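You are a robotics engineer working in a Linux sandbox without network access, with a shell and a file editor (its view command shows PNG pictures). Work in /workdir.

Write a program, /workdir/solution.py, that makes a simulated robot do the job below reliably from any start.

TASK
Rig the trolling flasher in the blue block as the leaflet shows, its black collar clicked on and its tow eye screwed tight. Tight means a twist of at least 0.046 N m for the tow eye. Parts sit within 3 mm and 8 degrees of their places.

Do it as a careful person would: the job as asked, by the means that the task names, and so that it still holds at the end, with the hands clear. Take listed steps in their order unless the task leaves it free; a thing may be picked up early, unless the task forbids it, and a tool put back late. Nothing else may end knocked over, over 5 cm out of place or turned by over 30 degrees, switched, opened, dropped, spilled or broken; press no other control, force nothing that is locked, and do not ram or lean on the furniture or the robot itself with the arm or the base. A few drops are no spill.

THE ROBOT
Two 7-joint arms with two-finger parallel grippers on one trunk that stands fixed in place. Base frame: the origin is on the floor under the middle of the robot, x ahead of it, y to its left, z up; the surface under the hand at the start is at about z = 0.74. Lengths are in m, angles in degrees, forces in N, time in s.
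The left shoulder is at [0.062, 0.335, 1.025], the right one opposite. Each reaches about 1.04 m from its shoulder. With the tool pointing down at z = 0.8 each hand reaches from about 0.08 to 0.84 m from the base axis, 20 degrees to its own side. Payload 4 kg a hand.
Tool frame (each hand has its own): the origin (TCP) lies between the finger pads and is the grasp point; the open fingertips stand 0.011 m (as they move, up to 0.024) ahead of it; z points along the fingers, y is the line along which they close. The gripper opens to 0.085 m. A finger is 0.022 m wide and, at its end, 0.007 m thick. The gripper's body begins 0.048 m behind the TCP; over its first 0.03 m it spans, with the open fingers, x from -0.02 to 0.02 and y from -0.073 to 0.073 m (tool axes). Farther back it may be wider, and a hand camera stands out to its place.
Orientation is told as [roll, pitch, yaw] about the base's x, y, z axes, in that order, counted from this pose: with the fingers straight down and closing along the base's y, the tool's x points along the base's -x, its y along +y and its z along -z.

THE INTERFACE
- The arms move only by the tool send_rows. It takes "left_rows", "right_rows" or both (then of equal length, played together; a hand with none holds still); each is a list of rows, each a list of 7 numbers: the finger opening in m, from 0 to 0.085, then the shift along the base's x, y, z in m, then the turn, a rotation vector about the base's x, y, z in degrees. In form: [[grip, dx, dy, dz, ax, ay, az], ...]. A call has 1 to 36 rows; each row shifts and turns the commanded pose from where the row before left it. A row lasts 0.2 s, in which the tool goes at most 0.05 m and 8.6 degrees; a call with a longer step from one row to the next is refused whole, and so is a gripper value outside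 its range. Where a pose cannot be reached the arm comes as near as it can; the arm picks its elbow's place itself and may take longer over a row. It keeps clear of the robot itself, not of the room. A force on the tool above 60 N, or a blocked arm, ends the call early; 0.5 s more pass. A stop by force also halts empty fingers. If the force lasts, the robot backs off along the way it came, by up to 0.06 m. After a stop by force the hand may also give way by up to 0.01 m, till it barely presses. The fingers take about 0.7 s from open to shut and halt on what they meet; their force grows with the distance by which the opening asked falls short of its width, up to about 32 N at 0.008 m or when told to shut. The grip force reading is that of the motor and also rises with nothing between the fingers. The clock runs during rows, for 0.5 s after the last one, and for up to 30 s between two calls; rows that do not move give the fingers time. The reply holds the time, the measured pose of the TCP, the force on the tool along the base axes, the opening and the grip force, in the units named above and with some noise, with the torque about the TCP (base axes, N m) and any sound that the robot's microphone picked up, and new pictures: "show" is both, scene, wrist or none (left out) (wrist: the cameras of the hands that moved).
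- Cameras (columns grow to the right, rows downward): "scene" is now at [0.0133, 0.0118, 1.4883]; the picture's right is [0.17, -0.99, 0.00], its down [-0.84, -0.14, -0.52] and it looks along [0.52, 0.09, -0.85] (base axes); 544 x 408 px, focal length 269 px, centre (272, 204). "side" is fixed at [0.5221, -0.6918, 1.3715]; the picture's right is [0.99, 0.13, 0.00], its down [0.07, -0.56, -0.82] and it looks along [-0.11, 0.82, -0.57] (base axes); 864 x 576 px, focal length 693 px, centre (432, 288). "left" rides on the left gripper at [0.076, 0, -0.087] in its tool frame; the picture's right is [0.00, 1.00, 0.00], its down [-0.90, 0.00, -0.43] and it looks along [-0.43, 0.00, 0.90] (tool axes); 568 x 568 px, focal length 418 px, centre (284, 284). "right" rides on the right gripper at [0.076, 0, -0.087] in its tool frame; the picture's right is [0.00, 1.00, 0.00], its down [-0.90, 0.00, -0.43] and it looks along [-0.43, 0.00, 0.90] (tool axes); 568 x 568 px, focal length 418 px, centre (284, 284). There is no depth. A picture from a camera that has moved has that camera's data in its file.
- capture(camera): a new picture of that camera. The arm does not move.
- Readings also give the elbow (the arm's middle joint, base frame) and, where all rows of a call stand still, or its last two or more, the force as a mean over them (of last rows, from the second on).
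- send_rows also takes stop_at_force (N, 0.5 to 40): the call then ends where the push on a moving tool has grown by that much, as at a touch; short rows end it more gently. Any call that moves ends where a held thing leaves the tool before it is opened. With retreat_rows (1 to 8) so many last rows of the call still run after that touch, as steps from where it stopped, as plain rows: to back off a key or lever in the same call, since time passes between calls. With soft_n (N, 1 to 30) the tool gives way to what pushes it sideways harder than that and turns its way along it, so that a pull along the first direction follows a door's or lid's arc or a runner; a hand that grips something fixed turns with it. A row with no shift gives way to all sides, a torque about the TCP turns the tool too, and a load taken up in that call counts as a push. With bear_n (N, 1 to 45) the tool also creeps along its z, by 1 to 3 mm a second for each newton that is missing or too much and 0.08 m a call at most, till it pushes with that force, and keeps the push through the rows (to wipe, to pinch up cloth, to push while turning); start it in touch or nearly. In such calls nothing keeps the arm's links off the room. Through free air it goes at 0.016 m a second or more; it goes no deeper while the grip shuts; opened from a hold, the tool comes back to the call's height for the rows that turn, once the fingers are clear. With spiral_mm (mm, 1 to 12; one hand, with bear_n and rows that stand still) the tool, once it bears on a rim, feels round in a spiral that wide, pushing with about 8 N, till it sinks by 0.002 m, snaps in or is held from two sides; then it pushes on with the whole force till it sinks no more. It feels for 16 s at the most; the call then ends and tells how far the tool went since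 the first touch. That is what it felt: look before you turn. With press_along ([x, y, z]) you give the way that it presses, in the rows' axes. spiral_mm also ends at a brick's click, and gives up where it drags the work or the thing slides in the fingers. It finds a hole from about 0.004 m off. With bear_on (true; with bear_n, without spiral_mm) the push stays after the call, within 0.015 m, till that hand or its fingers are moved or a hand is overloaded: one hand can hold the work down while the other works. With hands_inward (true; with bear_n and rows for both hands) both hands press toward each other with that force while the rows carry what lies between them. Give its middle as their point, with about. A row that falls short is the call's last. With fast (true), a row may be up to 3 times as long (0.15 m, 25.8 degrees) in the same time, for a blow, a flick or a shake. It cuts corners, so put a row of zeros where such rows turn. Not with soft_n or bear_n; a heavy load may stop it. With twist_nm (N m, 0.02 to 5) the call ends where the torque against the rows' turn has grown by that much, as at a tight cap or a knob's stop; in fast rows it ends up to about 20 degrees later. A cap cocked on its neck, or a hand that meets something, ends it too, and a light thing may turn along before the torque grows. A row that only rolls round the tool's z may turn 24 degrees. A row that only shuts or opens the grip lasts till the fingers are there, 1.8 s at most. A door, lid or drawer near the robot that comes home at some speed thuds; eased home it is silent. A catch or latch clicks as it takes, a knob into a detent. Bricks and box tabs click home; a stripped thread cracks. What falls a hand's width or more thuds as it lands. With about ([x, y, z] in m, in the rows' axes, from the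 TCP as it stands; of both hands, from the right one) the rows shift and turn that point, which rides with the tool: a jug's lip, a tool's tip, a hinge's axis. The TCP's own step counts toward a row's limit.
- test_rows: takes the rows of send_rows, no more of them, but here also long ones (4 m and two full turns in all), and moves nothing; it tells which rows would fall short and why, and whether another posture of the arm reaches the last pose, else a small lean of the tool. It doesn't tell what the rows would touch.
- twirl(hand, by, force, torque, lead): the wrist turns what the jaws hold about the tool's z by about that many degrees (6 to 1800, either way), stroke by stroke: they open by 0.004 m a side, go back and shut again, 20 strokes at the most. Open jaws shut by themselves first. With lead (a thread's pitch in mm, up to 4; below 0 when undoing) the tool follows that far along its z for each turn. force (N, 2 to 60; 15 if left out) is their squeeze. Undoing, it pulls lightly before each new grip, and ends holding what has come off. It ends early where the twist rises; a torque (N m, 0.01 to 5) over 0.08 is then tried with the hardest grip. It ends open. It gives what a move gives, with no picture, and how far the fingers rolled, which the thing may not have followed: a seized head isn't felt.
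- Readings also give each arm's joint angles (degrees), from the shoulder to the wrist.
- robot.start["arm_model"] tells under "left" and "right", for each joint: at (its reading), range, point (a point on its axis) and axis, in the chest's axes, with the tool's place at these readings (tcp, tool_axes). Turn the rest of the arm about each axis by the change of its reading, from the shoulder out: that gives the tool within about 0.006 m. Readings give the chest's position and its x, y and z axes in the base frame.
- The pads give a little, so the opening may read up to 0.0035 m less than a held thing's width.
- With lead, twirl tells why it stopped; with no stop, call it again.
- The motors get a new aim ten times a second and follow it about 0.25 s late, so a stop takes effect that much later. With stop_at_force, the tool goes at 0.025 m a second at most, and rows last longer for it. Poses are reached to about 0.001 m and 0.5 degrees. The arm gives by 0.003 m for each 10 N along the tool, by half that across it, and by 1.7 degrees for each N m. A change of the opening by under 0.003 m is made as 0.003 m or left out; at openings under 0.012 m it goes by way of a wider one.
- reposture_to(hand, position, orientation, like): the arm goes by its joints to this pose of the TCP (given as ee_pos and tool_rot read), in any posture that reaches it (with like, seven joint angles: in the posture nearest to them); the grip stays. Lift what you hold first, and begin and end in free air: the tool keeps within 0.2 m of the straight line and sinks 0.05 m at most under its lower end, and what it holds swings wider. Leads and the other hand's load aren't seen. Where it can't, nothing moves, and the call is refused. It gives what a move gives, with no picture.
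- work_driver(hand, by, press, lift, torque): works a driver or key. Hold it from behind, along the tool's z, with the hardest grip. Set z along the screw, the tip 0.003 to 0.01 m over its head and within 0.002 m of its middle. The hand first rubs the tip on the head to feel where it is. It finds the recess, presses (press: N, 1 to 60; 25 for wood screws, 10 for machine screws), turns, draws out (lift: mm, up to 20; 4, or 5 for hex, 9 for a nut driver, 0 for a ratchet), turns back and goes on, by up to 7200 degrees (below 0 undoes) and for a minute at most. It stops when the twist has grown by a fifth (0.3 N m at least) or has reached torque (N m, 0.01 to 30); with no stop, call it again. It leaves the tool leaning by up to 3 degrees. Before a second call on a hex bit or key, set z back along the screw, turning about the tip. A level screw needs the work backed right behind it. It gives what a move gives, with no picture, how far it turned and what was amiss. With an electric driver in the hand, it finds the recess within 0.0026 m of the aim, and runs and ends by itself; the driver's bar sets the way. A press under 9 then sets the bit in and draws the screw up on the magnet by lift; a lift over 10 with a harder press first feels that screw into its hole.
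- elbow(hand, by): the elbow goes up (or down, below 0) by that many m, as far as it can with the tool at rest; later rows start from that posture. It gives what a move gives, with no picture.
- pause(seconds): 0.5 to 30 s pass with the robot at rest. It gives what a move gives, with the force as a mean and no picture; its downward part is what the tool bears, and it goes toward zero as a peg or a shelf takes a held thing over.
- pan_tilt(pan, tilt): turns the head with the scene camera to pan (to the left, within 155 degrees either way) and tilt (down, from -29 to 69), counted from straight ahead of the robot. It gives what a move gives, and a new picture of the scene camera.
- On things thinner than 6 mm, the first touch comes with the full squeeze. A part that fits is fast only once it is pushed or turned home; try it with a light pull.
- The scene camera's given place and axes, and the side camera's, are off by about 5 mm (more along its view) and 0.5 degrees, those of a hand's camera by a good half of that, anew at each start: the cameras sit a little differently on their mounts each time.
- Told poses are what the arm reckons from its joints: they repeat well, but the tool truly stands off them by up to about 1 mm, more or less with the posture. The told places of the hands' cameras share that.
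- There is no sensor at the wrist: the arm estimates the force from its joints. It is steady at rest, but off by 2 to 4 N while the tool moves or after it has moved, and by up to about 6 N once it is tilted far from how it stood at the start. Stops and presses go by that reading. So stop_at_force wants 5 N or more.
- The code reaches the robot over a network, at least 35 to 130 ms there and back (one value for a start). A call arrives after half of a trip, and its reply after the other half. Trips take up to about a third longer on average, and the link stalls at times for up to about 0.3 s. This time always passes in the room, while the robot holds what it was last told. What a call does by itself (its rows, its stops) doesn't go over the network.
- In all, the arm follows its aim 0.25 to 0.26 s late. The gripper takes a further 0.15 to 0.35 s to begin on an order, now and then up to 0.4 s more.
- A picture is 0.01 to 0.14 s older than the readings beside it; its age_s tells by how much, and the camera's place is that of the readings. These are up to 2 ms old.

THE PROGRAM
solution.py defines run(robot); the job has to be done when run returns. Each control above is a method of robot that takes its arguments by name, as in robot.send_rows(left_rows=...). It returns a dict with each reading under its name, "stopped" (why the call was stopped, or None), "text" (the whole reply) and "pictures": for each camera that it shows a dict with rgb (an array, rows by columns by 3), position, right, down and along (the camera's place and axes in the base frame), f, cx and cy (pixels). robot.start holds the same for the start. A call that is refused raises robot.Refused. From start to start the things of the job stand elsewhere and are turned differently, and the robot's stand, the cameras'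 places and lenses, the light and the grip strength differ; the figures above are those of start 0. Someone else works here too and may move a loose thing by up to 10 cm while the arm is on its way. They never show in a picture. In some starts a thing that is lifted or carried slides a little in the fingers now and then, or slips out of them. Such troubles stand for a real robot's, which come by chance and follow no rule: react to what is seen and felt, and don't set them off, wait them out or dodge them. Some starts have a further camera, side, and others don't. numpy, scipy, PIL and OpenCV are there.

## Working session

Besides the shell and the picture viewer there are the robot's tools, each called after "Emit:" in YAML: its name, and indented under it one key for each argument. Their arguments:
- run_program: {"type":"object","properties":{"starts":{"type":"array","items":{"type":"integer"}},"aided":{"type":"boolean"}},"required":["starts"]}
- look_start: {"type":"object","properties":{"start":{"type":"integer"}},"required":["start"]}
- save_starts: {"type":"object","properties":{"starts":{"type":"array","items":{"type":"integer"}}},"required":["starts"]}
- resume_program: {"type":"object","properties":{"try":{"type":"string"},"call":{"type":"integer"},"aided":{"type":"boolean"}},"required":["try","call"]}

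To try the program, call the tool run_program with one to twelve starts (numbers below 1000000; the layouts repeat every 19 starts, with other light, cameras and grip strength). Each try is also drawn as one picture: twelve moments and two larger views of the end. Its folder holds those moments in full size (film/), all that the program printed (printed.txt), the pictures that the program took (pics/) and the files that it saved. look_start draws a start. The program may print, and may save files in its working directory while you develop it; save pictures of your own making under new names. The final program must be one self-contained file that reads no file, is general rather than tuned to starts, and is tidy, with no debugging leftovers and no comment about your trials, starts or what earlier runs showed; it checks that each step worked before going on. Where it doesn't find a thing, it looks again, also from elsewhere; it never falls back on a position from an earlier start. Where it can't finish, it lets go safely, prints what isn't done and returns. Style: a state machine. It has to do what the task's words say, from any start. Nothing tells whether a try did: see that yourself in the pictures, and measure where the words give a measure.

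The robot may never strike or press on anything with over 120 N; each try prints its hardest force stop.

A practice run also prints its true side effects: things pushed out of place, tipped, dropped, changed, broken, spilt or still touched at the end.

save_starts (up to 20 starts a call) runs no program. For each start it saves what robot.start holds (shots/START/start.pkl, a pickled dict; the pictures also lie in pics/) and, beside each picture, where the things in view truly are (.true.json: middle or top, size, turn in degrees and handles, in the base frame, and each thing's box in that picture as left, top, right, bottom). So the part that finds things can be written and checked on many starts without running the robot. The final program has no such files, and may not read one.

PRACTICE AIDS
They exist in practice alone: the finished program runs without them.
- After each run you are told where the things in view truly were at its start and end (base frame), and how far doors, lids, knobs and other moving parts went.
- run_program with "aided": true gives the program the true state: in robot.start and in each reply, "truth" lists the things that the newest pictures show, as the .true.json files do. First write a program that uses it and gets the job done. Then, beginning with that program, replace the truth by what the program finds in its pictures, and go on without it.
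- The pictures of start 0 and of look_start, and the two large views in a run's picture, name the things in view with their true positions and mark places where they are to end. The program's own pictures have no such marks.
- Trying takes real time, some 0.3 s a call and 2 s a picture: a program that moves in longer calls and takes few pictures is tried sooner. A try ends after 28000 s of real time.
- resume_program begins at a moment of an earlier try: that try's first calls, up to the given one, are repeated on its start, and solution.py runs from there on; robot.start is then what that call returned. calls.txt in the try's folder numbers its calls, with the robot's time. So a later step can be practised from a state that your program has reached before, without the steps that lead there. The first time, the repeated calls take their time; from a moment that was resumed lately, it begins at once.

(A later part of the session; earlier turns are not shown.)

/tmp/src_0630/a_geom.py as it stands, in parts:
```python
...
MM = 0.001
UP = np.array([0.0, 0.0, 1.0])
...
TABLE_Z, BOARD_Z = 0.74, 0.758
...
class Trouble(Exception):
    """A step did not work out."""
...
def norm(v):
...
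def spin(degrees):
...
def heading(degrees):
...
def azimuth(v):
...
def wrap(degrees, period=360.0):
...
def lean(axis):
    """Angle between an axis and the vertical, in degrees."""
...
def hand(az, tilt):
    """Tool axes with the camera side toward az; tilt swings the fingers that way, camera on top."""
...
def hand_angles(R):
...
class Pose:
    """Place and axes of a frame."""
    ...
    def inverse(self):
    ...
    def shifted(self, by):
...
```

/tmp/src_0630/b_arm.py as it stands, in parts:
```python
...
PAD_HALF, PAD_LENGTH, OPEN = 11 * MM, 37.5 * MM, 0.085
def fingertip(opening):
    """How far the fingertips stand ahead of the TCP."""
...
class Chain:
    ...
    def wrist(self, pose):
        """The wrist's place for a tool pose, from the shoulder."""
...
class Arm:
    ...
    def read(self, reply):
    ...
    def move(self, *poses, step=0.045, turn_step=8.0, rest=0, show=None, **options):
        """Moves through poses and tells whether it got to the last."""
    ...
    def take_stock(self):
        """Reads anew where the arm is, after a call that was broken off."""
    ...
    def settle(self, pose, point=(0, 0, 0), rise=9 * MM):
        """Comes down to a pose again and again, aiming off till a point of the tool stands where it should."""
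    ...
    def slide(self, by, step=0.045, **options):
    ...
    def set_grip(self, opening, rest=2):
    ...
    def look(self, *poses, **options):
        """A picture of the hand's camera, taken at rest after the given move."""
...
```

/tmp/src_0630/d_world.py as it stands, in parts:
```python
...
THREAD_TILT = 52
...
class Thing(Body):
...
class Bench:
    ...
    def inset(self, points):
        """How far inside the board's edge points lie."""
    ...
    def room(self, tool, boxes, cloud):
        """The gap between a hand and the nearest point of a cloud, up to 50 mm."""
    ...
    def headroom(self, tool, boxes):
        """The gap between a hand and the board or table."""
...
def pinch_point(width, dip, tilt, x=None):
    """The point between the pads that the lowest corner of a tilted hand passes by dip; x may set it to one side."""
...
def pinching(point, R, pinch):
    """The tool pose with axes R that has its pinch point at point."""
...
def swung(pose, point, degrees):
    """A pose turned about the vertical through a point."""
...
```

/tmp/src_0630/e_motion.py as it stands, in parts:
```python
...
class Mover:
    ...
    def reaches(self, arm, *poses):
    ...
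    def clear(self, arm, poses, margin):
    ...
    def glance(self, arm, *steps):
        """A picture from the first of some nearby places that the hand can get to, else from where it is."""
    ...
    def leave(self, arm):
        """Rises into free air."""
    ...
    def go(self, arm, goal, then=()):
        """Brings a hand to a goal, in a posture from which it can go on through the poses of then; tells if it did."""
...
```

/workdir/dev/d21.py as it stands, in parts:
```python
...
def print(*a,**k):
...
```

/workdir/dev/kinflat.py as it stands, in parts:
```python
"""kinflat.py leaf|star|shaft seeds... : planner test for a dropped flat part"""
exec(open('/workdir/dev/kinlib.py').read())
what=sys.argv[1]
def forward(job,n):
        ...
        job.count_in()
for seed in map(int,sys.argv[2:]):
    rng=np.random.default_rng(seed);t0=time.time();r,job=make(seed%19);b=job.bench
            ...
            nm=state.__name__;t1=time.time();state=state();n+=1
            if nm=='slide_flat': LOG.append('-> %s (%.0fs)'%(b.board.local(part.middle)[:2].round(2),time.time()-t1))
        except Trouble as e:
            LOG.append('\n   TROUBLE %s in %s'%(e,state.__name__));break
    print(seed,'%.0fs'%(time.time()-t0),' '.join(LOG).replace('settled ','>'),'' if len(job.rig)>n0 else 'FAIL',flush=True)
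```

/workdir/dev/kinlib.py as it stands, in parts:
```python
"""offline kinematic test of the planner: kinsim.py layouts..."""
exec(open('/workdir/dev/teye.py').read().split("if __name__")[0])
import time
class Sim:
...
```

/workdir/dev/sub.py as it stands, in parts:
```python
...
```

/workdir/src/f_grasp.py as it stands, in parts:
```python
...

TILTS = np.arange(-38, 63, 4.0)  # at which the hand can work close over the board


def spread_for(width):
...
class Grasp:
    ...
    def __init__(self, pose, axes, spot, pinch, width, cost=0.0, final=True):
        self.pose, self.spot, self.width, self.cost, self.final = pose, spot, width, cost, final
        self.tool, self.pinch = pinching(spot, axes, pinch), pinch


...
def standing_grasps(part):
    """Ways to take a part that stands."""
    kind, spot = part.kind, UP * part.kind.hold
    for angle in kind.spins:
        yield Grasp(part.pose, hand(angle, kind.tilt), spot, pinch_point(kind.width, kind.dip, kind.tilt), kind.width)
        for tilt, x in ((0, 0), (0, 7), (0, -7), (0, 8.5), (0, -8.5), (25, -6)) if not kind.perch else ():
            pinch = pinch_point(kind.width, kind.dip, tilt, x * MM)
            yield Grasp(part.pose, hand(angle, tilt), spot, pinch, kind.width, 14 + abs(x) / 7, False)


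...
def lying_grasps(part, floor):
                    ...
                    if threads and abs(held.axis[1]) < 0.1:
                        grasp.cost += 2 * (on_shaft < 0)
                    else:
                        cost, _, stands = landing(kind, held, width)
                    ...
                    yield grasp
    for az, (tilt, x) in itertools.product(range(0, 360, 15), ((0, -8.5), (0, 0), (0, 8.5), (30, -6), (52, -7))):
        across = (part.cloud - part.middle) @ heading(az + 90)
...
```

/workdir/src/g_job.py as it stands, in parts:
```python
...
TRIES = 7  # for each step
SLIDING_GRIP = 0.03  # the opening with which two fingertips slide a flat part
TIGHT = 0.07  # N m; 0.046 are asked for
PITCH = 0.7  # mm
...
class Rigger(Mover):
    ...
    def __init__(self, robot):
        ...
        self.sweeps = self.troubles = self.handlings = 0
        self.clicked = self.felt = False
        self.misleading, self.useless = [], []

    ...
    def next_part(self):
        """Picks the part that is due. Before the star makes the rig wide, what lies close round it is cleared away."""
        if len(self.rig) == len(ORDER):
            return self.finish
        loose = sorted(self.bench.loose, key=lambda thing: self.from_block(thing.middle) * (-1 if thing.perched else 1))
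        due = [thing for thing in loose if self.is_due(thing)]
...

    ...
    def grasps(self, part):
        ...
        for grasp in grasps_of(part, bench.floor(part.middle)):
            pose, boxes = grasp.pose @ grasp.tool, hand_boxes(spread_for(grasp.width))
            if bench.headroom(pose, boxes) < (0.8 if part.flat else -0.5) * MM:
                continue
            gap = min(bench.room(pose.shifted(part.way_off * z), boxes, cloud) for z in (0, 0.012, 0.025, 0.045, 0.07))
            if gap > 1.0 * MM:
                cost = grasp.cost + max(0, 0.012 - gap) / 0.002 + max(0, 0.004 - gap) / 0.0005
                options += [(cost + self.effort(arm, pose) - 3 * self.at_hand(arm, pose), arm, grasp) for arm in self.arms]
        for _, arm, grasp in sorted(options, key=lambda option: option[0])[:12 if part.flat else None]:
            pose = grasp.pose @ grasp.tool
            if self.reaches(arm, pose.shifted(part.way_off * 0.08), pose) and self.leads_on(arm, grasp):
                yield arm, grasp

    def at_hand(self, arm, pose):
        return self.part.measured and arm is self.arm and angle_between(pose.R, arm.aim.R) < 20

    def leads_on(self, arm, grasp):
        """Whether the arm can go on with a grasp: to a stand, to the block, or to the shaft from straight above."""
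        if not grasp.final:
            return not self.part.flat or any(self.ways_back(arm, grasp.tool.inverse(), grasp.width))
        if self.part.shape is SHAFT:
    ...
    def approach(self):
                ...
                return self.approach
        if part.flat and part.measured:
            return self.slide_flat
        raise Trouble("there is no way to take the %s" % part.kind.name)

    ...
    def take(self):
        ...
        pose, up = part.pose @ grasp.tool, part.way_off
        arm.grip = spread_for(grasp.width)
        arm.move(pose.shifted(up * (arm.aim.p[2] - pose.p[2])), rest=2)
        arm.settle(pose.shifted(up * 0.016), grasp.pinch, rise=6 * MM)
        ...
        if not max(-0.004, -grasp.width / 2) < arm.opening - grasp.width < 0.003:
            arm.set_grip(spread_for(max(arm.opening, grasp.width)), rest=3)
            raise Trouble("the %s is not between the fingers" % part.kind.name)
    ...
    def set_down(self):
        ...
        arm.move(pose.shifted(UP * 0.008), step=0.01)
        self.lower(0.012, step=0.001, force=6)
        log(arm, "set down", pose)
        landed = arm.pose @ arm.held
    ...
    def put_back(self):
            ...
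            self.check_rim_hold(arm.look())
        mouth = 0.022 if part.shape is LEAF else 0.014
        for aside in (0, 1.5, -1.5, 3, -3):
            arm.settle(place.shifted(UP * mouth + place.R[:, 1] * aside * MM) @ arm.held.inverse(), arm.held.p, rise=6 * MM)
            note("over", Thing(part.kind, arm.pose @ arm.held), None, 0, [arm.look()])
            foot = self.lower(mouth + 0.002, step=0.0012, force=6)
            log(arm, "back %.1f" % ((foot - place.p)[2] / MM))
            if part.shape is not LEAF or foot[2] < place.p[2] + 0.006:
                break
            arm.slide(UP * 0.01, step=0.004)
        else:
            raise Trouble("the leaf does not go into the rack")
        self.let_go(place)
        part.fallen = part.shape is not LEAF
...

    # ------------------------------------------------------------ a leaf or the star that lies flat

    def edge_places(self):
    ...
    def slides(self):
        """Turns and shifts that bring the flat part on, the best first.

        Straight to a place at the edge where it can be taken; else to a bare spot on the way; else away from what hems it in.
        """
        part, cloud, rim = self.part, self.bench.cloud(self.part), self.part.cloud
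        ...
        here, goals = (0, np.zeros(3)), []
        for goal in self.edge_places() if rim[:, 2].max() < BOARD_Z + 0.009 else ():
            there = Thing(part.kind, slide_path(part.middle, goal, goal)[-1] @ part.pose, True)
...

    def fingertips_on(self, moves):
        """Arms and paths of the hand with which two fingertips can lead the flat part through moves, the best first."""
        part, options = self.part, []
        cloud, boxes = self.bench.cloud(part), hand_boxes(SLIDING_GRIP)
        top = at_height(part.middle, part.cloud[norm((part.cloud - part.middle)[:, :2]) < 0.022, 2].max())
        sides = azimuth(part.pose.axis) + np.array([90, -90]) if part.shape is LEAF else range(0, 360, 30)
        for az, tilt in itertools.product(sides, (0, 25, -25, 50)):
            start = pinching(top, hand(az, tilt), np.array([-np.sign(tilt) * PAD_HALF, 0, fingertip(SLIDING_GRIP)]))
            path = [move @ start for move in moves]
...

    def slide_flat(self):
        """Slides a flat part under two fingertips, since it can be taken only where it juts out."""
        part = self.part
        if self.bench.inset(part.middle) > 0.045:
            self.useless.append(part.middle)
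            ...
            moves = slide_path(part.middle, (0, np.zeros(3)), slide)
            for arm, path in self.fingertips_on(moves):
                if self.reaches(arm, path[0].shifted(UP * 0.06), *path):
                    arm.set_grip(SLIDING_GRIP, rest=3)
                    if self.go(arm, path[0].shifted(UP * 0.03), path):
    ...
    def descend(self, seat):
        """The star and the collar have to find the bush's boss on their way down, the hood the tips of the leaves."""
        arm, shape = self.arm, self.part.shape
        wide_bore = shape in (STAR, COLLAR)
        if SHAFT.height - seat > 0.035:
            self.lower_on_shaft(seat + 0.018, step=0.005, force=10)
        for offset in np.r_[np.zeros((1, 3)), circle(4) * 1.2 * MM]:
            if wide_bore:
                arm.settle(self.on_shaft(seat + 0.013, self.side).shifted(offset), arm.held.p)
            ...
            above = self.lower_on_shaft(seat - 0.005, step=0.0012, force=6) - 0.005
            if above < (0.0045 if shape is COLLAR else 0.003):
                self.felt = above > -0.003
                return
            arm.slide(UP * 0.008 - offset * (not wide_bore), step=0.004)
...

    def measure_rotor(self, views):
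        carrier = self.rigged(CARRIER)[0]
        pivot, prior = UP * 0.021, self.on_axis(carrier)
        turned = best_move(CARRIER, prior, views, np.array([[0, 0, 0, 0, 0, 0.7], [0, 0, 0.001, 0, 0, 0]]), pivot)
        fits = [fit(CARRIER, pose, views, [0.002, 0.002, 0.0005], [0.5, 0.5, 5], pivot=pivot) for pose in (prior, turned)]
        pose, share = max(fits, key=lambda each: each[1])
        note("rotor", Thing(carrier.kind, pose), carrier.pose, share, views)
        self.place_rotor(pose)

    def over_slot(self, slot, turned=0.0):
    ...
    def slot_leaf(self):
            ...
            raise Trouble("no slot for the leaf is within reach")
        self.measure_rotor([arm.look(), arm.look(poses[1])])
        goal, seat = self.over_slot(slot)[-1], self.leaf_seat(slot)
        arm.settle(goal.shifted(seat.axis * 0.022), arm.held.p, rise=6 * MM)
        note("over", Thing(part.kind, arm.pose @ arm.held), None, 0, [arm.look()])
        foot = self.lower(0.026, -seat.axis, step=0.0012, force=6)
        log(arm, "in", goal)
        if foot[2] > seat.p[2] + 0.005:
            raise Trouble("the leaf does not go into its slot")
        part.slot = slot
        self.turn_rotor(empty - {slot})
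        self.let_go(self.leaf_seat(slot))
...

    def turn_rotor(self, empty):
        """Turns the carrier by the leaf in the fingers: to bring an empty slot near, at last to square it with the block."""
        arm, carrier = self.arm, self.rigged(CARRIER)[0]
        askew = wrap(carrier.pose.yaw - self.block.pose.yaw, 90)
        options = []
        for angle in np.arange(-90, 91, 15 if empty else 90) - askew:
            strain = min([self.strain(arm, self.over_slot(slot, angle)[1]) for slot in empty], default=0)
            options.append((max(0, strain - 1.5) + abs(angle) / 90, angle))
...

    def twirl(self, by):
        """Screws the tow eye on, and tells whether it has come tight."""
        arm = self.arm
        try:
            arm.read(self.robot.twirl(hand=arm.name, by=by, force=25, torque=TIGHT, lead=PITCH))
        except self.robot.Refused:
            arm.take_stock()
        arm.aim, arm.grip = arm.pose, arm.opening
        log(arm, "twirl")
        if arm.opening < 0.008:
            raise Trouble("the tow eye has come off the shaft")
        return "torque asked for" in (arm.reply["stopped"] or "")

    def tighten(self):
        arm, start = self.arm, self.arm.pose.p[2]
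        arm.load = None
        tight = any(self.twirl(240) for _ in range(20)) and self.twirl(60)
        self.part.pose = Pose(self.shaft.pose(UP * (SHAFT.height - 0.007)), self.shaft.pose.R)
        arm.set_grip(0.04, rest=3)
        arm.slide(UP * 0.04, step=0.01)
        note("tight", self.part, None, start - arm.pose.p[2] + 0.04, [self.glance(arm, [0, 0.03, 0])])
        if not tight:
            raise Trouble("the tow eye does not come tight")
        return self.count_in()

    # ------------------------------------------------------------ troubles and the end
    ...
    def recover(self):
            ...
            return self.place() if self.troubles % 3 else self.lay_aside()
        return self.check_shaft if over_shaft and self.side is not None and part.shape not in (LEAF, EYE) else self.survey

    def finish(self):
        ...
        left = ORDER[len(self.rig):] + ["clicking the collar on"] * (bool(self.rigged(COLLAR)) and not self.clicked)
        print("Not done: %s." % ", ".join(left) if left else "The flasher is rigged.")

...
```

View /tmp/m.png

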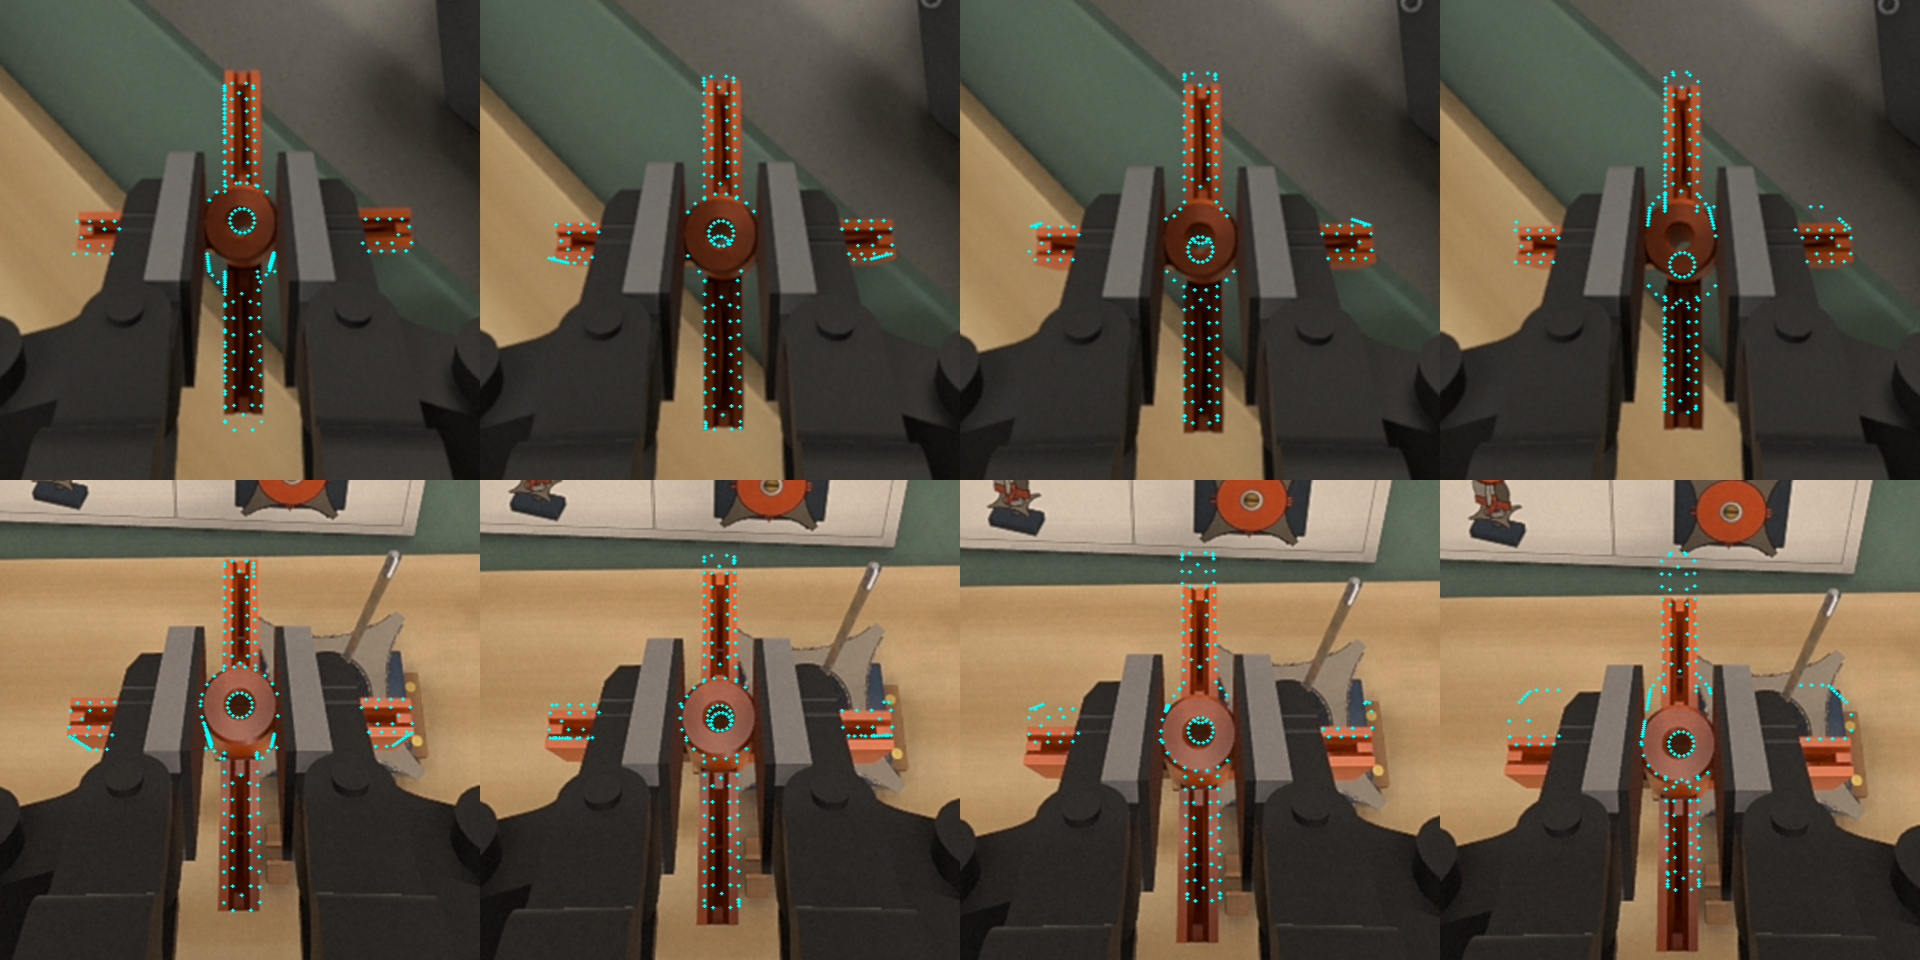

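```bash
cd /workdir && python3 - <<'EOF'
import sys;sys.path.insert(0,'/workdir/dev')
from sub import sub
# --- rotor
sub('g_job.py','''    def measure_rotor(self, views):
        carrier = self.rigged(CARRIER)[0]
        pivot, prior = UP * 0.021, self.on_axis(carrier)
        turned = best_move(CARRIER, prior, views, np.array([[0, 0, 0, 0, 0, 0.7], [0, 0, 0.001, 0, 0, 0]]), pivot)
        fits = [fit(CARRIER, pose, views, [0.002, 0.002, 0.0005], [0.5, 0.5, 5], pivot=pivot) for pose in (prior, turned)]
        pose, share = max(fits, key=lambda each: each[1])
        note("rotor", Thing(carrier.kind, pose), carrier.pose, share, views)
        self.place_rotor(pose)
''','''    def measure_spinner(self, thing, views):
        """The pose of the star or the carrier, which turn freely on the shaft."""
        shape, prior, fits = thing.shape, self.on_axis(thing), []
        for angle in range(-45, 45, 5):
            rough = best_move(shape, prior @ Pose(R=spin(angle)), views, shifts(*LEVEL * 0.005))
            fits.append(fit(shape, rough, views, [0.002, 0.002, 0.0012], [0.5, 0.5, 5], (4, 3, 2, 2)))
        pose, share = max(fits, key=lambda each: each[1])
        note("rotor", Thing(thing.kind, pose), thing.pose, share, views)
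        return pose

    def askew(self, thing):
        return wrap(thing.pose.yaw - self.block.pose.yaw, 90)
''')
sub('g_job.py','''        self.measure_rotor([arm.look(), arm.look(poses[1])])
        goal, seat = self.over_slot(slot)[-1], self.leaf_seat(slot)
        arm.settle(goal.shifted(seat.axis * 0.022), arm.held.p, rise=6 * MM)
        note("over", Thing(part.kind, arm.pose @ arm.held), None, 0, [arm.look()])
        foot = self.lower(0.026, -seat.axis, step=0.0012, force=6)
        log(arm, "in", goal)
        if foot[2] > seat.p[2] + 0.005:
            raise Trouble("the leaf does not go into its slot")
        part.slot = slot
''','''        self.place_rotor(self.measure_spinner(self.rigged(CARRIER)[0], [arm.look(), arm.look(poses[1])]))
        if not self.sink_leaf(self.leaf_seat(slot)):
            raise Trouble("the leaf does not go into its slot")
        part.slot = slot
''')
sub('g_job.py','''    def turn_rotor(self, empty):
        """Turns the carrier by the leaf in the fingers: to bring an empty slot near, at last to square it with the block."""
        arm, carrier = self.arm, self.rigged(CARRIER)[0]
        askew = wrap(carrier.pose.yaw - self.block.pose.yaw, 90)
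        options = []
        for angle in np.arange(-90, 91, 15 if empty else 90) - askew:
''','''    def sink_leaf(self, seat):
        """Lowers the held leaf into a slot, trying a little to either side where it stands up; tells whether it is in."""
        arm = self.arm
        for aside in (0, 1.5, -1.5, 3, -3):
            arm.settle(seat @ Pose([0, aside * MM, 0.022]) @ arm.held.inverse(), arm.held.p, rise=6 * MM)
            note("over", Thing(self.part.kind, arm.pose @ arm.held), None, 0, [arm.look()])
            foot = self.lower(0.025, -seat.axis, step=0.0012, force=6)
            log(arm, "in %.1f" % ((foot - seat.p)[2] / MM))
            if foot[2] < seat.p[2] + 0.005:
                return True
            arm.slide(UP * (seat.p[2] + 0.024 - foot[2]), step=0.004)
        return False

    def turn_rotor(self, empty):
        """Turns the carrier by the leaf in the fingers: to bring an empty slot near, at last to square it with the block."""
        arm, carrier, options = self.arm, self.rigged(CARRIER)[0], []
        for angle in np.arange(-90, 91, 15 if empty else 90) - self.askew(carrier):
''')
sub('g_job.py','''        mouth = 0.022 if part.shape is LEAF else 0.014
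        for aside in (0, 1.5, -1.5, 3, -3):
            arm.settle(place.shifted(UP * mouth + place.R[:, 1] * aside * MM) @ arm.held.inverse(), arm.held.p, rise=6 * MM)
            note("over", Thing(part.kind, arm.pose @ arm.held), None, 0, [arm.look()])
            foot = self.lower(mouth + 0.002, step=0.0012, force=6)
            log(arm, "back %.1f" % ((foot - place.p)[2] / MM))
            if part.shape is not LEAF or foot[2] < place.p[2] + 0.006:
                break
            arm.slide(UP * 0.01, step=0.004)
        else:
            raise Trouble("the leaf does not go into the rack")
''','''        if part.shape is not LEAF:
            arm.settle(place.shifted(UP * 0.014) @ arm.held.inverse(), arm.held.p, rise=6 * MM)
            self.lower(0.015, step=0.0012, force=6)
            log(arm, "back")
        elif not self.sink_leaf(place):
            raise Trouble("the leaf does not go into the rack")
''')
# --- set down
sub('g_job.py','self.lower(0.012, step=0.001, force=6)\n        log(arm, "set down", pose)','self.lower(0.009, step=0.001, force=6)\n        log(arm, "set down", pose)')
# --- descent
sub('g_job.py','''        """The star and the collar have to find the bush's boss on their way down, the hood the tips of the leaves."""
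        arm, shape = self.arm, self.part.shape
        wide_bore = shape in (STAR, COLLAR)
''','''        """The star and the collar have to find the bush's boss on their way down, the hood the tips of the leaves.

        The other parts slide the last bit by themselves if the fingers meet the rig first.
        """
        arm, shape = self.arm, self.part.shape
        wide_bore, near = shape in (STAR, COLLAR), {COLLAR: 0.0045, STAR: 0.003, HOOD: 0.003}.get(shape, 0.02)
''')
sub('g_job.py','''            if above < (0.0045 if shape is COLLAR else 0.003):
                self.felt = above > -0.003
''','''            if above < near:
                self.felt = -0.003 < above < 0.0045
''')
sub('f_grasp.py','''                        grasp.cost += 2 * (on_shaft < 0)
''','''                        hang = -grasp.tool(np.array([[-PAD_HALF, 0, fingertip(width)], [PAD_HALF, 0, fingertip(width)]]))[:, 2].min()
                        grasp.cost += 2 * (on_shaft < 0) + max(0, hang) / 0.004
''')
# --- grasps
sub('f_grasp.py','''    """Ways to take a part that stands."""
    kind, spot = part.kind, UP * part.kind.hold
    for angle in kind.spins:
        yield Grasp(part.pose, hand(angle, kind.tilt), spot, pinch_point(kind.width, kind.dip, kind.tilt), kind.width)
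        for tilt, x in ((0, 0), (0, 7), (0, -7), (0, 8.5), (0, -8.5), (25, -6)) if not kind.perch else ():
''','''    """Ways to take a part that stands. A carrier that leans swings in the grip, so it has to be stood up first."""
    kind, spot = part.kind, UP * part.kind.hold
    steady = part.shape is not CARRIER or lean(part.pose.axis) < 10
    for angle in kind.spins:
        yield Grasp(part.pose, hand(angle, kind.tilt), spot, pinch_point(kind.width, kind.dip, kind.tilt), kind.width, 0, steady)
        for tilt, x in ODD_HOLDS if not kind.perch else ():
''')
sub('f_grasp.py','''TILTS = np.arange(-38, 63, 4.0)  # at which the hand can work close over the board
''','''TILTS = np.arange(-38, 63, 4.0)  # at which the hand can work close over the board
ODD_HOLDS = ((0, 0), (0, 7), (0, -7), (0, 8.5), (0, -8.5), (25, -6), (25, -9), (38, -9), (-25, 9), (-36, 8))  # tilt, mm across the pads
''')
sub('f_grasp.py','''        self.tool, self.pinch = pinching(spot, axes, pinch), pinch
''','''        self.tool, self.pinch, self.opening = pinching(spot, axes, pinch), pinch, spread_for(width)
''')
sub('f_grasp.py','''((0, -8.5), (0, 0), (0, 8.5), (30, -6), (52, -7))):''','''ODD_HOLDS + ((52, -7),)):''')
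sub('g_job.py','''            pose, boxes = grasp.pose @ grasp.tool, hand_boxes(spread_for(grasp.width))
            if bench.headroom(pose, boxes) < (0.8 if part.flat else -0.5) * MM:
                continue
            gap = min(bench.room(pose.shifted(part.way_off * z), boxes, cloud) for z in (0, 0.012, 0.025, 0.045, 0.07))
            if gap > 1.0 * MM:
                cost = grasp.cost + max(0, 0.012 - gap) / 0.002 + max(0, 0.004 - gap) / 0.0005
                options += [(cost + self.effort(arm, pose) - 3 * self.at_hand(arm, pose), arm, grasp) for arm in self.arms]
''','''            pose = grasp.pose @ grasp.tool
            if bench.headroom(pose, hand_boxes(grasp.opening)) < (0.8 if part.flat else -0.5) * MM:
                continue
            for grasp.opening, bother in ((grasp.opening, 0), (grasp.width + 0.006, 12)):
                boxes = hand_boxes(grasp.opening)
                gap = min(bench.room(pose.shifted(part.way_off * z), boxes, cloud) for z in (0, 0.012, 0.025, 0.045, 0.07))
                if gap > 1.0 * MM:
                    cost = grasp.cost + bother + max(0, 0.012 - gap) / 0.002 + max(0, 0.004 - gap) / 0.0005
                    options += [(cost + self.effort(arm, pose) - 3 * self.at_hand(arm, pose), arm, grasp) for arm in self.arms]
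                    break
''')
sub('g_job.py','''        arm.grip = spread_for(grasp.width)
        arm.move(pose.shifted(up * (arm.aim.p[2]''','''        arm.grip = grasp.opening
        arm.move(pose.shifted(up * (arm.aim.p[2]''')
sub('g_job.py','arm.set_grip(spread_for(max(arm.opening, grasp.width)), rest=3)','arm.set_grip(max(arm.opening + 0.006, grasp.opening), rest=3)')
# --- eye
sub('g_job.py','''    def twirl(self, by):
        """Screws the tow eye on, and tells whether it has come tight."""
        arm = self.arm
        try:
            arm.read(self.robot.twirl(hand=arm.name, by=by, force=25, torque=TIGHT, lead=PITCH))
        except self.robot.Refused:
            arm.take_stock()
        arm.aim, arm.grip = arm.pose, arm.opening
        log(arm, "twirl")
        if arm.opening < 0.008:
            raise Trouble("the tow eye has come off the shaft")
        return "torque asked for" in (arm.reply["stopped"] or "")

    def tighten(self):
        arm, start = self.arm, self.arm.pose.p[2]
        arm.load = None
        tight = any(self.twirl(240) for _ in range(20)) and self.twirl(60)
        self.part.pose = Pose(self.shaft.pose(UP * (SHAFT.height - 0.007)), self.shaft.pose.R)
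        arm.set_grip(0.04, rest=3)
        arm.slide(UP * 0.04, step=0.01)
        note("tight", self.part, None, start - arm.pose.p[2] + 0.04, [self.glance(arm, [0, 0.03, 0])])
        if not tight:
            raise Trouble("the tow eye does not come tight")
        return self.count_in()
''','''    def round_tip(self, az):
        """The tool pose that has the pads round the tow eye's body, if the shaft stands plumb."""
        return Pose(self.shaft.pose.p + UP * (SHAFT.height - 0.007 + fingertip(self.part.kind.width)), hand(az, 0))

    def twirl(self, by):
        """Screws the tow eye on, and tells whether it has come tight. The hand drifts in this, so it is led back after."""
        arm = self.arm
        try:
            arm.read(self.robot.twirl(hand=arm.name, by=by, force=25, torque=TIGHT, lead=PITCH))
        except self.robot.Refused:
            arm.take_stock()
        arm.aim, arm.grip = arm.pose, arm.opening
        log(arm, "twirl")
        if arm.opening < 0.008:
            raise Trouble("the fingers have lost the tow eye")
        tight, goal = "torque asked for" in (arm.reply["stopped"] or ""), self.round_tip(hand_angles(arm.aim.R)[0])
        arm.move(Pose(arm.aim.p + np.clip(goal.p - arm.aim.p, -2 * MM, 2 * MM), goal.R), step=0.002, rest=1)
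        return tight

    def tighten(self):
        """Screws the tow eye on till the twist has reached its mark twice running."""
        arm = self.arm
        arm.load, arm.lost = None, Pose(self.shaft.pose(UP * (SHAFT.height - 0.007)), self.shaft.pose.R)
        if not any(self.twirl(240) and self.twirl(60) for _ in range(20)):
            raise Trouble("the tow eye does not come tight")
        self.part.pose, arm.lost = arm.lost, None
        arm.set_grip(0.04, rest=3)
        arm.slide(UP * 0.04, step=0.01)
        return self.count_in()

    def feel_for_eye(self):
        """Shuts the fingers round the shaft's tip, to learn whether the tow eye sits there."""
        arm = self.arm
        pose = self.round_tip(azimuth(self.shaft.pose.p - arm.chain.shoulder))
        arm.set_grip(0.04, rest=3)
        self.travel(arm, pose.shifted(UP * 0.035), [pose])
        arm.move(pose, step=0.004, stop_at_force=8)
        arm.set_grip(0.0, rest=3)
        log(arm, "felt")
        if abs(arm.opening - self.part.kind.width) < 0.003:
            return self.tighten
        arm.set_grip(0.04, rest=3)
        self.leave(arm)
        return self.survey

    # ------------------------------------------------------------ the star and the rotor, which turn freely

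    def check_rig(self):
        """Looks at the finished rig from the side: do the star and the rotor stand as the leaflet shows them from above?"""
        arm, spinners = self.arm, self.rigged(STAR) + self.rigged(CARRIER)
        ways = [[Pose(self.shaft.pose.p + 0.11 * (UP - heading(az)), hand(az, THREAD_TILT)) for az in (first, first + 40)]
                for first in range(0, 360, 20)]
        arm.set_grip(OPEN, rest=3)
        views = [arm.look(), arm.look(self.easiest(ways)[1])][::-1]
        for view in views:
            view.covered |= HOOD.draw(view, self.on_axis(self.rigged(HOOD)[0]))
        spinners[0].pose = self.measure_spinner(spinners[0], views)
        self.place_rotor(self.measure_spinner(spinners[1], views))
        self.part = next((thing for thing in spinners if abs(self.askew(thing)) > 4), None)
        self.square = self.part is None
        self.handlings += 1
        return self.finish if self.square or self.handlings > 8 else self.turn_square

    def easiest(self, ways):
        """Goes to the start of the easiest of some ways of the hand, and gives that way."""
        for poses in sorted(ways, key=lambda poses: max(self.effort(self.arm, pose) for pose in poses)):
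            if self.go(self.arm, poses[0], poses[1:]):
                return poses
        raise Trouble("the %s arm finds no way" % self.arm.name)

    def turn_square(self):
        """Takes an arm of the star or of the carrier loosely between the fingers and leads it round the shaft."""
        arm, part, ways = self.arm, self.part, []
        first, radius, height, gap = (45, 0.054, 0, 0.014) if part.shape is STAR else (0, 0.031, 0.012, 0.009)
        angle = -self.askew(part) - 2 * np.sign(self.askew(part))
        for az in part.pose.yaw + first + np.arange(0, 360, 90):
            start = pinching(part.pose.p + UP * height - radius * heading(az), hand(az, THREAD_TILT), pinch_point(gap, 6 * MM, THREAD_TILT))
            arc = [swung(start, part.pose.p, each) for each in np.linspace(0, angle, int(abs(angle) / 2) + 2)]
            ways.append([start.shifted(self.way_out(start)), *arc, arc[-1].shifted(self.way_out(arc[-1]))])
        arm.set_grip(gap + 0.012, rest=3)
        _, start, *arc, away = self.easiest(ways)
        if arm.move(start, step=0.005, stop_at_force=8):
            arm.set_grip(gap, rest=4)
            arm.move(*arc, rest=2)
            log(arm, "swung %.0f" % angle)
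            arm.set_grip(gap + 0.012, rest=3)
        arm.slide(self.way_out(arm.aim), step=0.012)
        return self.check_rig
''')
sub('g_job.py','''        views = [arm.look(), arm.look(self.easiest(ways)[1])][::-1]
''','''        second = self.easiest(ways)[1]
        views = [arm.look(), arm.look(second)]
''')
sub('g_job.py','''        if len(self.rig) == len(ORDER):
            return self.finish
''','''        if len(self.rig) == len(ORDER):
            return self.check_rig
''')
sub('g_job.py','''        self.clicked = self.felt = False
''','''        self.clicked = self.felt = self.square = False
''')
sub('g_job.py','''        return self.check_shaft if over_shaft and self.side is not None and part.shape not in (LEAF, EYE) else self.survey
''','''        if over_shaft and part.shape is EYE:
            return self.feel_for_eye
        return self.check_shaft if over_shaft and self.side is not None and part.shape is not LEAF else self.survey
''')
sub('g_job.py','''        print("Not done: %s." % ", ".join(left) if left else "The flasher is rigged.")''','''        left += ["setting the star and the rotor square"] * (not self.square)
        print("Not done: %s." % ", ".join(left) if left else "The flasher is rigged.")''')
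EOF
cat dev/kinlib.py
```

```text
"""offline kinematic test of the planner: kinsim.py layouts..."""
exec(open('/workdir/dev/teye.py').read().split("if __name__")[0])
import time
class Sim:
    class Refused(Exception): pass
    def __init__(s,N):
        s.start=pickle.load(open('/workdir/shots/%d/start.pkl'%N,'rb'));s.ch={n:Chain(s.start,n) for n in('left','right')}
        s.q={n:PARKED.copy() for n in s.ch};s.p={n:s.ch[n].forward(s.q[n])[0] for n in s.ch};s.o={n:.085 for n in s.ch};s.hops=0
        s.start={**s.start,**s.reply()}
    def reply(s):
        r=dict(stopped=None,text='heard: snap',t=0)
        for n in s.ch:
            r[n+'_ee_pos']=s.p[n].p;r[n+'_tool_rot']=Rotation.from_matrix(s.p[n].R@FINGERS_DOWN).as_euler('xyz',degrees=True)
            r[n+'_opening']=s.o[n];r[n+'_force']=[0,0,0];r[n+'_joint angles']=s.q[n]
        return r
    def send_rows(s,**kw):
        for n in s.ch:
            for row in kw.get(n+'_rows',[]):
                g=s.p[n].nudged(np.r_[row[1:4],np.radians(row[4:])])
                for p in spread([s.p[n],g])[1:]:
                    q=s.ch[n].solve(s.q[n],p,12)
                    if q is None or np.any(abs(q)>s.ch[n].limits[:,1]): raise Trouble('row fails %s %s %s'%(n,s.q[n].round(),p.p))
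                    s.q[n]=q
                s.p[n]=g;s.o[n]=row[0] if row[0]>0 else s.job.grasp.width
        return s.reply()
    def pause(s,**kw): return s.reply()
    def twirl(s,**kw): return {**s.reply(),'stopped':'torque asked for'}
    def reposture_to(s,hand,position,orientation,like):
        p=Pose(position,Rotation.from_euler('xyz',orientation,degrees=True).as_matrix()@FINGERS_DOWN)
        q=s.ch[hand].solve(np.array(like),p,20);s.hops+=1
        z=min(s.ch[hand].forward(e)[0].p[2] for e in np.linspace(s.q[hand],q,9))
        if z<min(p.p[2],s.p[hand].p[2])-.05: print('   !! sinks');raise s.Refused()
        s.q[hand]=q;s.p[hand]=p;return s.reply()
class V:
    def in_hand(s): return s
def _look(self,*poses,**kw): self.move(*poses,rest=1,**kw);return V()
Arm.look=_look
fit=lambda shape,pose,*a,**k:(pose,1.0)
best_move=lambda shape,pose,*a,**k:pose
Rigger.find_again=lambda self,thing,views:thing.pose
presence=lambda *a:1
Rigger.check_rim_hold=lambda *a:None
_low=Rigger.lower
def _lower(self,distance,down=-UP,**k):
    st=sys._getframe(1).f_code.co_name
    if st=='lower_on_shaft' and sys._getframe(2).f_code.co_name=='start_eye': distance-=.009
    elif st=='put_back': distance-=.002
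    elif st in('set_down','stand_shaft','slot_leaf') or k.get('force')==6: distance-=.004
    return _low(self,distance,down,**k)
Rigger.lower=_lower
note=lambda *a:None
LOG=[]
def log(a,tag='',tgt=None):
    if tag in('shut','settled','in','set down','touch') or tag.startswith(('turned','back')):
        az,t=hand_angles(a.pose.R);LOG.append('%s %s(%d,%d)'%(tag,a.name[0],az,t))
def make(N):
    r=Sim(N);job=r.job=Rigger(r);job.bench=loadb(N);[setattr(t,'measured',False) for t in job.bench.loose];job.block=[t for t in job.bench.fixtures if t.shape is BLOCK][0]
    return r,job
```

```bash
cd /workdir && python3 - <<'EOF'
import sys;sys.path.insert(0,'/workdir/dev')
from sub import sub
sub('g_job.py','''        if part.flat and part.measured:
            return self.slide_flat
''','''        if part.measured and not part.perched and self.bench.inset(part.middle) > 0:
            return self.slide_part
''')
sub('g_job.py','''    # ------------------------------------------------------------ a leaf or the star that lies flat
''','''    # ------------------------------------------------------------ a part that lies flat or is hemmed in
''')
sub('g_job.py','''        """Turns and shifts that bring the flat part on, the best first.

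        Straight to a place at the edge where it can be taken; else to a bare spot on the way; else away from what hems it in.
        """''','''        """Turns and shifts that bring the part on, the best first.

        A flat one goes straight to a place at the edge where it can be taken, or else to a bare spot on the way there.
        Failing that, it goes away from what hems it in.
        """''')
sub('g_job.py','for goal in self.edge_places() if rim[:, 2].max() < BOARD_Z + 0.009 else ():','for goal in self.edge_places() if part.flat and rim[:, 2].max() < BOARD_Z + 0.009 else ():')
sub('g_job.py','''    def fingertips_on(self, moves):
        """Arms and paths of the hand with which two fingertips can lead the flat part through moves, the best first."""
        part, options = self.part, []
        cloud, boxes = self.bench.cloud(part), hand_boxes(SLIDING_GRIP)
''','''    def fingertips_on(self, moves, opening):
        """Arms and paths of the hand with which the fingertips can lead the part through moves, the best first."""
        part, options = self.part, []
        cloud, boxes = self.bench.cloud(part), hand_boxes(opening)
''')
sub('g_job.py','0, fingertip(SLIDING_GRIP)]))','0, fingertip(opening)]))')
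sub('g_job.py','''    def slide_flat(self):
        """Slides a flat part under two fingertips, since it can be taken only where it juts out."""
        part = self.part
''','''    def slide_part(self):
        """Slides a part that cannot be taken where it is under the fingertips."""
        part = self.part
        opening = 0.03 if part.flat else 0.004
''')
sub('g_job.py','self.fingertips_on(moves):','self.fingertips_on(moves, opening):')
sub('g_job.py','arm.set_grip(SLIDING_GRIP, rest=3)','arm.set_grip(opening, rest=3)')
sub('g_job.py','SLIDING_GRIP = 0.03  # the opening with which two fingertips slide a flat part\n','')
EOF
sed -i "s/slide_flat/slide_part/" dev/kinflat.py
python3 - <<'EOF'
p='/workdir/dev/kinlib.py';s=open(p).read()
s=s.replace("""    elif st=='put_back': distance-=.002
    elif st in('set_down','stand_shaft','slot_leaf')""","""    elif st in('put_back','set_down'): distance-=.001
    elif st in('stand_shaft',)""").replace("class V:\n","class V:\n    covered=0\n").replace("presence=lambda *a:1","presence=lambda *a:1\nHOOD.draw=lambda *a:0\nRigger.measure_spinner=lambda self,t,v:t.pose")
s=s.replace("tag in('shut','settled','in','set down','touch') or tag.startswith(('turned','back'))","tag in('shut','settled','set down','touch') or tag.startswith(('turned','back','in ','swung'))")
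open(p,'w').write(s)
EOF
cat > dev/kinhem.py <<'EOF'
"""kinhem.py seeds... : planner test for a part moved by someone to a tight place"""
exec(open('/workdir/dev/kinflat.py').read().split("for seed in")[0].replace("what=sys.argv[1]",""))
for seed in range(int(sys.argv[1]),int(sys.argv[2])):
    rng=np.random.default_rng(seed);t0=time.time();r,job=make(seed%19);b=job.bench
    forward(job,int(rng.choice([1,2,3,5,6,7,13,14,15,16,17])));n0=len(job.rig)
    part=sorted([t for t in b.loose if job.is_due(t)],key=lambda t:job.from_block(t.middle))[0];src=part.middle
    c=b.cloud(part);c=c[c[:,2]<BOARD_Z+.04];tree=cKDTree(c[:,:2]);R=part.pose.R if abs(lean(part.pose.axis)-25)>20 else np.eye(3)
    for k in range(5000):
        xy=(src if k<300 else job.block.pose.p)+np.r_[rng.uniform(-.1,.1,2),0]
        part.pose=part.shape.resting(spin(rng.uniform(0,360))@R,xy,BOARD_Z)
        if b.inset(xy)>.012 and .004<tree.query(part.cloud[:,:2])[0].min()<.012 and job.from_block(xy)>.05: break
    LOG.clear();LOG.append('%s n=%d from block %s gap %.0f:'%(part.kind.name,n0,(xy-job.block.pose.p)[:2].round(3),tree.query(part.cloud[:,:2])[0].min()/MM))
    job.part=part;state=job.approach;n=0;job.arm=job.arms[0]
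    while len(job.rig)==n0 and n<60:
        try:
            nm=state.__name__;t1=time.time();state=state();n+=1
            if nm=='slide_part': LOG.append('-> %s (%.0fs)'%((part.middle-job.block.pose.p)[:2].round(3),time.time()-t1))
        except Trouble as e:
            LOG.append('\n   TROUBLE %s in %s'%(e,state.__name__));break
    print(seed,'%.0fs'%(time.time()-t0),' '.join(LOG).replace('settled ','>'),'' if len(job.rig)>n0 else 'FAIL',flush=True)
EOF
(timeout 500 python3 dev/kinhem.py 0 30 > /tmp/h0 2>&1 &  timeout 500 python3 dev/kinhem.py 30 60 > /tmp/h1 2>&1; wait); cat /tmp/h0 /tmp/h1 | cut -c1-200
```

```text
0 20s green bead n=16 from block [ 0.071 -0.202] gap 5: shut r(49,0) set down r(41,-1) shut r(101,51) >r(79,52) 
1 9s leaf carrier n=7 from block [0.096 0.07 ] gap 10: shut l(-59,52) >l(-45,52) 
2 38s green bead n=16 from block [-0.073  0.011] gap 8: touch r(150,-24) -> [-0.115 -0.005] (0s) shut r(-32,51) >r(0,51) 
3 16s nose cone n=15 from block [-0.039 -0.127] gap 9: shut l(-19,51) >l(-19,51) 
4 26s red bead n=14 from block [-0.08  -0.021] gap 6: 
   TROUBLE there is no way to slide the red bead in slide_part FAIL
5 11s red bead n=14 from block [-0.144 -0.065] gap 6: shut r(113,52) >r(80,51) 
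6 14s red bead n=6 from block [-0.073 -0.06 ] gap 9: shut r(89,52) >r(80,52) 
7 32s tow eye n=17 from block [-0.062 -0.061] gap 10: shut r(-97,0) set down r(-51,-2) shut r(-36,0) 
8 22s red bead n=14 from block [-0.103 -0.056] gap 10: shut r(78,0) set down r(55,-1) shut l(-124,51) >l(-90,51) 
9 5s red bead n=6 from block [-0.015  0.293] gap 9: shut r(-2,51) >r(0,51) 
10 17s nose cone n=15 from block [-0.083 -0.059] gap 4: shut r(82,52) >r(80,52) 
11 11s green bead n=2 from block [ 0.002 -0.275] gap 10: shut l(-12,51) >l(-19,52) 
12 5s leaf hood n=13 from block [-0.019 -0.28 ] gap 7: shut r(-52,51) >r(80,51) 
13 12s green bead n=16 from block [ 0.066 -0.136] gap 10: shut r(135,51) >r(89,51) 
14 12s green bead n=2 from block [0.001 0.076] gap 8: shut l(-93,52) >l(-89,51) 
15 23s tow eye n=17 from block [-0.111 -0.043] gap 8: shut r(-133,-7) set down r(97,61) shut r(97,0) 
16 8s leaf carrier n=7 from block [0.063 0.088] gap 11: shut l(-83,52) >l(44,51) 
17 13s nose cone n=15 from block [ 0.062 -0.012] gap 5: 
   TROUBLE there is no way to take the nose cone in approach FAIL
18 10s green bead n=16 from block [ 0.011 -0.156] gap 4: shut r(-15,52) >r(80,51) 
19 7s leaf hood n=13 from block [-0.115  0.07 ] gap 10: shut r(32,51) >r(19,52) 
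20 28s green bead n=16 from block [-0.08   0.009] gap 8: touch l(60,49) -> [-0.123 -0.007] (1s) shut l(23,52) >l(0,52) 
21 20s collar n=5 from block [-0.083 -0.001] gap 7: touch r(60,0) -> [-0.118 -0.03 ] (0s) shut l(17,52) >l(-10,51) 
22 19s nose cone n=15 from block [ 0.027 -0.076] gap 4: shut r(97,52) >r(69,51) 
23 3s keel weight n=1 from block [-0.125  0.274] gap 12: shut r(94,51) >r(89,51) 
24 11s red bead n=6 from block [-0.106 -0.024] gap 11: shut r(-38,52) >r(80,51) 
25 10s leaf carrier n=7 from block [-0.028  0.103] gap 6: shut r(-8,51) >r(74,52) 
26 15s green bead n=16 from block [ 0.055 -0.14 ] gap 8: shut r(75,52) >r(90,52) 
27 11s keel weight n=1 from block [-0.032  0.306] gap 5: shut l(10,0) set down l(11,-1) shut l(-108,51) >l(-90,51) 
28 7s red bead n=14 from block [-0.111  0.169] gap 11: shut r(21,51) >r(0,51) 
29 61s tow eye n=17 from block [ 0.018 -0.079] gap 10: shut r(89,51) set down r(85,41) shut r(8,-7) set down r(85,61) shut r(90,0) 
30 13s green bead n=2 from block [ 0.006 -0.269] gap 7: shut l(-10,52) >l(-19,52) 
31 5s leaf hood n=13 from block [-0.017 -0.316] gap 6: shut r(-56,52) >r(80,51) 
32 26s green bead n=16 from block [ 0.048 -0.036] gap 6: 
   TROUBLE there is no way to slide the green bead in slide_part FAIL
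33 26s green bead n=16 from block [0.046 0.042] gap 5: 
   TROUBLE there is no way to slide the green bead in slide_part FAIL
34 5s keel weight n=1 from block [-0.077  0.3  ] gap 8: shut r(79,52) >r(59,51) 
35 12s green bead n=2 from block [ 0.063 -0.26 ] gap 6: 
   TROUBLE there is no way to slide the green bead in slide_part FAIL
36 24s red bead n=6 from block [ 0.062 -0.152] gap 8: touch r(150,49) -> [ 0.069 -0.196] (1s) shut r(145,51) >r(80,52) 
37 8s green bead n=2 from block [-0.091 -0.215] gap 6: shut l(-141,52) >l(-79,52) 
38 6s star bush n=3 from block [-0.006  0.207] gap 8: shut l(-60,52) >l(-69,52) 
39 47s tow eye n=17 from block [ 0.044 -0.062] gap 5: shut r(-84,-7) set down r(-59,-1) shut r(120,-7) set down r(76,61) shut r(84,0) 
40 2s leaf hood n=13 from block [-0.134 -0.267] gap 6: shut r(-72,52) >r(0,51) 
41 10s red bead n=14 from block [ 0.003 -0.167] gap 10: shut r(-40,52) >r(-9,51) 
42 3s keel weight n=1 from block [-0.131  0.266] gap 6: shut r(134,52) >r(89,51) 
43 9s leaf carrier n=7 from block [0.066 0.061] gap 7: shut l(-117,52) >l(-90,52) 
44 15s red bead n=14 from block [-0.106 -0.025] gap 12: shut r(-31,52) >r(80,52) 
45 18s tow eye n=17 from block [-0.079 -0.06 ] gap 9: shut r(-102,0) 
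46 37s leaf carrier n=7 from block [0.079 0.058] gap 8: shut l(-88,51) set down l(-79,49) shut l(-79,51) set down l(-79,53) shut l(-79,51) set down l(-79,49) shut l(-79,51) set down l(-79,49) shut l(-
   TROUBLE the leaf carrier does not come to lie as it should in approach FAIL
47 5s green bead n=2 from block [-0.083  0.219] gap 11: shut l(-85,52) >l(-79,51) 
48 9s green bead n=2 from block [0.026 0.126] gap 8: shut r(13,51) >r(19,51) 
49 5s keel weight n=1 from block [0.046 0.231] gap 10: shut r(100,51) >r(69,52) 
50 6s nose cone n=15 from block [-0.081 -0.211] gap 4: shut r(90,51) >r(80,51) 
51 11s red bead n=6 from block [ 0.069 -0.161] gap 10: shut r(151,51) >r(89,51) 
52 29s tow eye n=17 from block [-0.109 -0.029] gap 6: shut r(148,-7) set down r(113,61) shut r(93,0) 
53 20s nose cone n=15 from block [-0.087 -0.121] gap 7: shut r(26,0) set down r(41,-1) shut r(-3,52) >r(-9,51) 
54 6s collar n=5 from block [-0.155  0.017] gap 11: shut r(117,51) >r(89,51) 
55 27s tow eye n=17 from block [ 0.068 -0.114] gap 7: shut r(44,-7) set down r(-2,61) shut l(-75,0) 
56 8s red bead n=6 from block [-0.093 -0.183] gap 8: shut r(-47,51) >r(80,51) 
57 8s keel weight n=1 from block [-0.018  0.196] gap 7: shut l(-73,52) >l(-69,52) 
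58 9s leaf carrier n=7 from block [-0.055  0.088] gap 5: shut r(14,52) >r(59,51) 
59 6s nose cone n=15 from block [-0.112 -0.237] gap 11: shut l(-34,52) >l(-59,51) 
```

```bash
cd /workdir && cat > /tmp/t.py <<'EOF'
sys_argv=['x','46','47']
import sys;sys.argv=sys_argv
src=open('/workdir/dev/kinhem.py').read().replace("n<60","n<3")
exec(src)
arm=job.arm;print(state,job.block.pose.p,job.block.pose.yaw,arm.name,job.can_thread(),(job.on_shaft(.1,0)@arm.held).yaw)
seat=job.seat_height();cloud, boxes = job.bench.cloud(job.part, *job.rig), hand_boxes(spread_for(arm.width))
for az in job.block.pose.yaw-(job.on_shaft(seat,0)@arm.held).yaw+np.arange(0,360,90):
    low,looks=job.on_shaft(seat,az),job.looks_at_tip(az);away=low.shifted(job.way_out(low)+UP*.02)
    poses=(looks[0].shifted(UP * 0.02), *looks, job.on_shaft(SHAFT.height, az), low, away)
    print(round(wrap(az)),min(job.bench.room(p,boxes,cloud) for p in (low,away)),job.reaches(arm,*poses),[(round(norm(arm.chain.wrist(p)),3),job.reaches(arm,p)) for p in poses])
EOF
python3 /tmp/t.py
```

```text
46 11s leaf carrier n=7 from block [0.079 0.058] gap 8: shut l(-88,51) FAIL
<bound method Rigger.thread of <__main__.Rigger object at 0x7f6258fb2e40>> [ 0.4255 -0.0902  0.7601] 89.86039602949364 left True 44.9999999999851
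45 0.05 False [(np.float64(0.664), False), (np.float64(0.657), False), (np.float64(0.729), False), (np.float64(0.662), True), (np.float64(0.634), True), (np.float64(0.666), False)]
135 -0.009672218561643298 False [(np.float64(0.903), False), (np.float64(0.898), False), (np.float64(0.893), False), (np.float64(0.837), False), (np.float64(0.815), False), (np.float64(0.876), False)]
-135 0.0002971263131985591 True [(np.float64(0.698), True), (np.float64(0.692), True), (np.float64(0.615), True), (np.float64(0.628), True), (np.float64(0.598), True), (np.float64(0.624), True)]
-45 0.05 False [(np.float64(0.337), False), (np.float64(0.324), False), (np.float64(0.336), True), (np.float64(0.362), True), (np.float64(0.308), True), (np.float64(0.255), False)]
```

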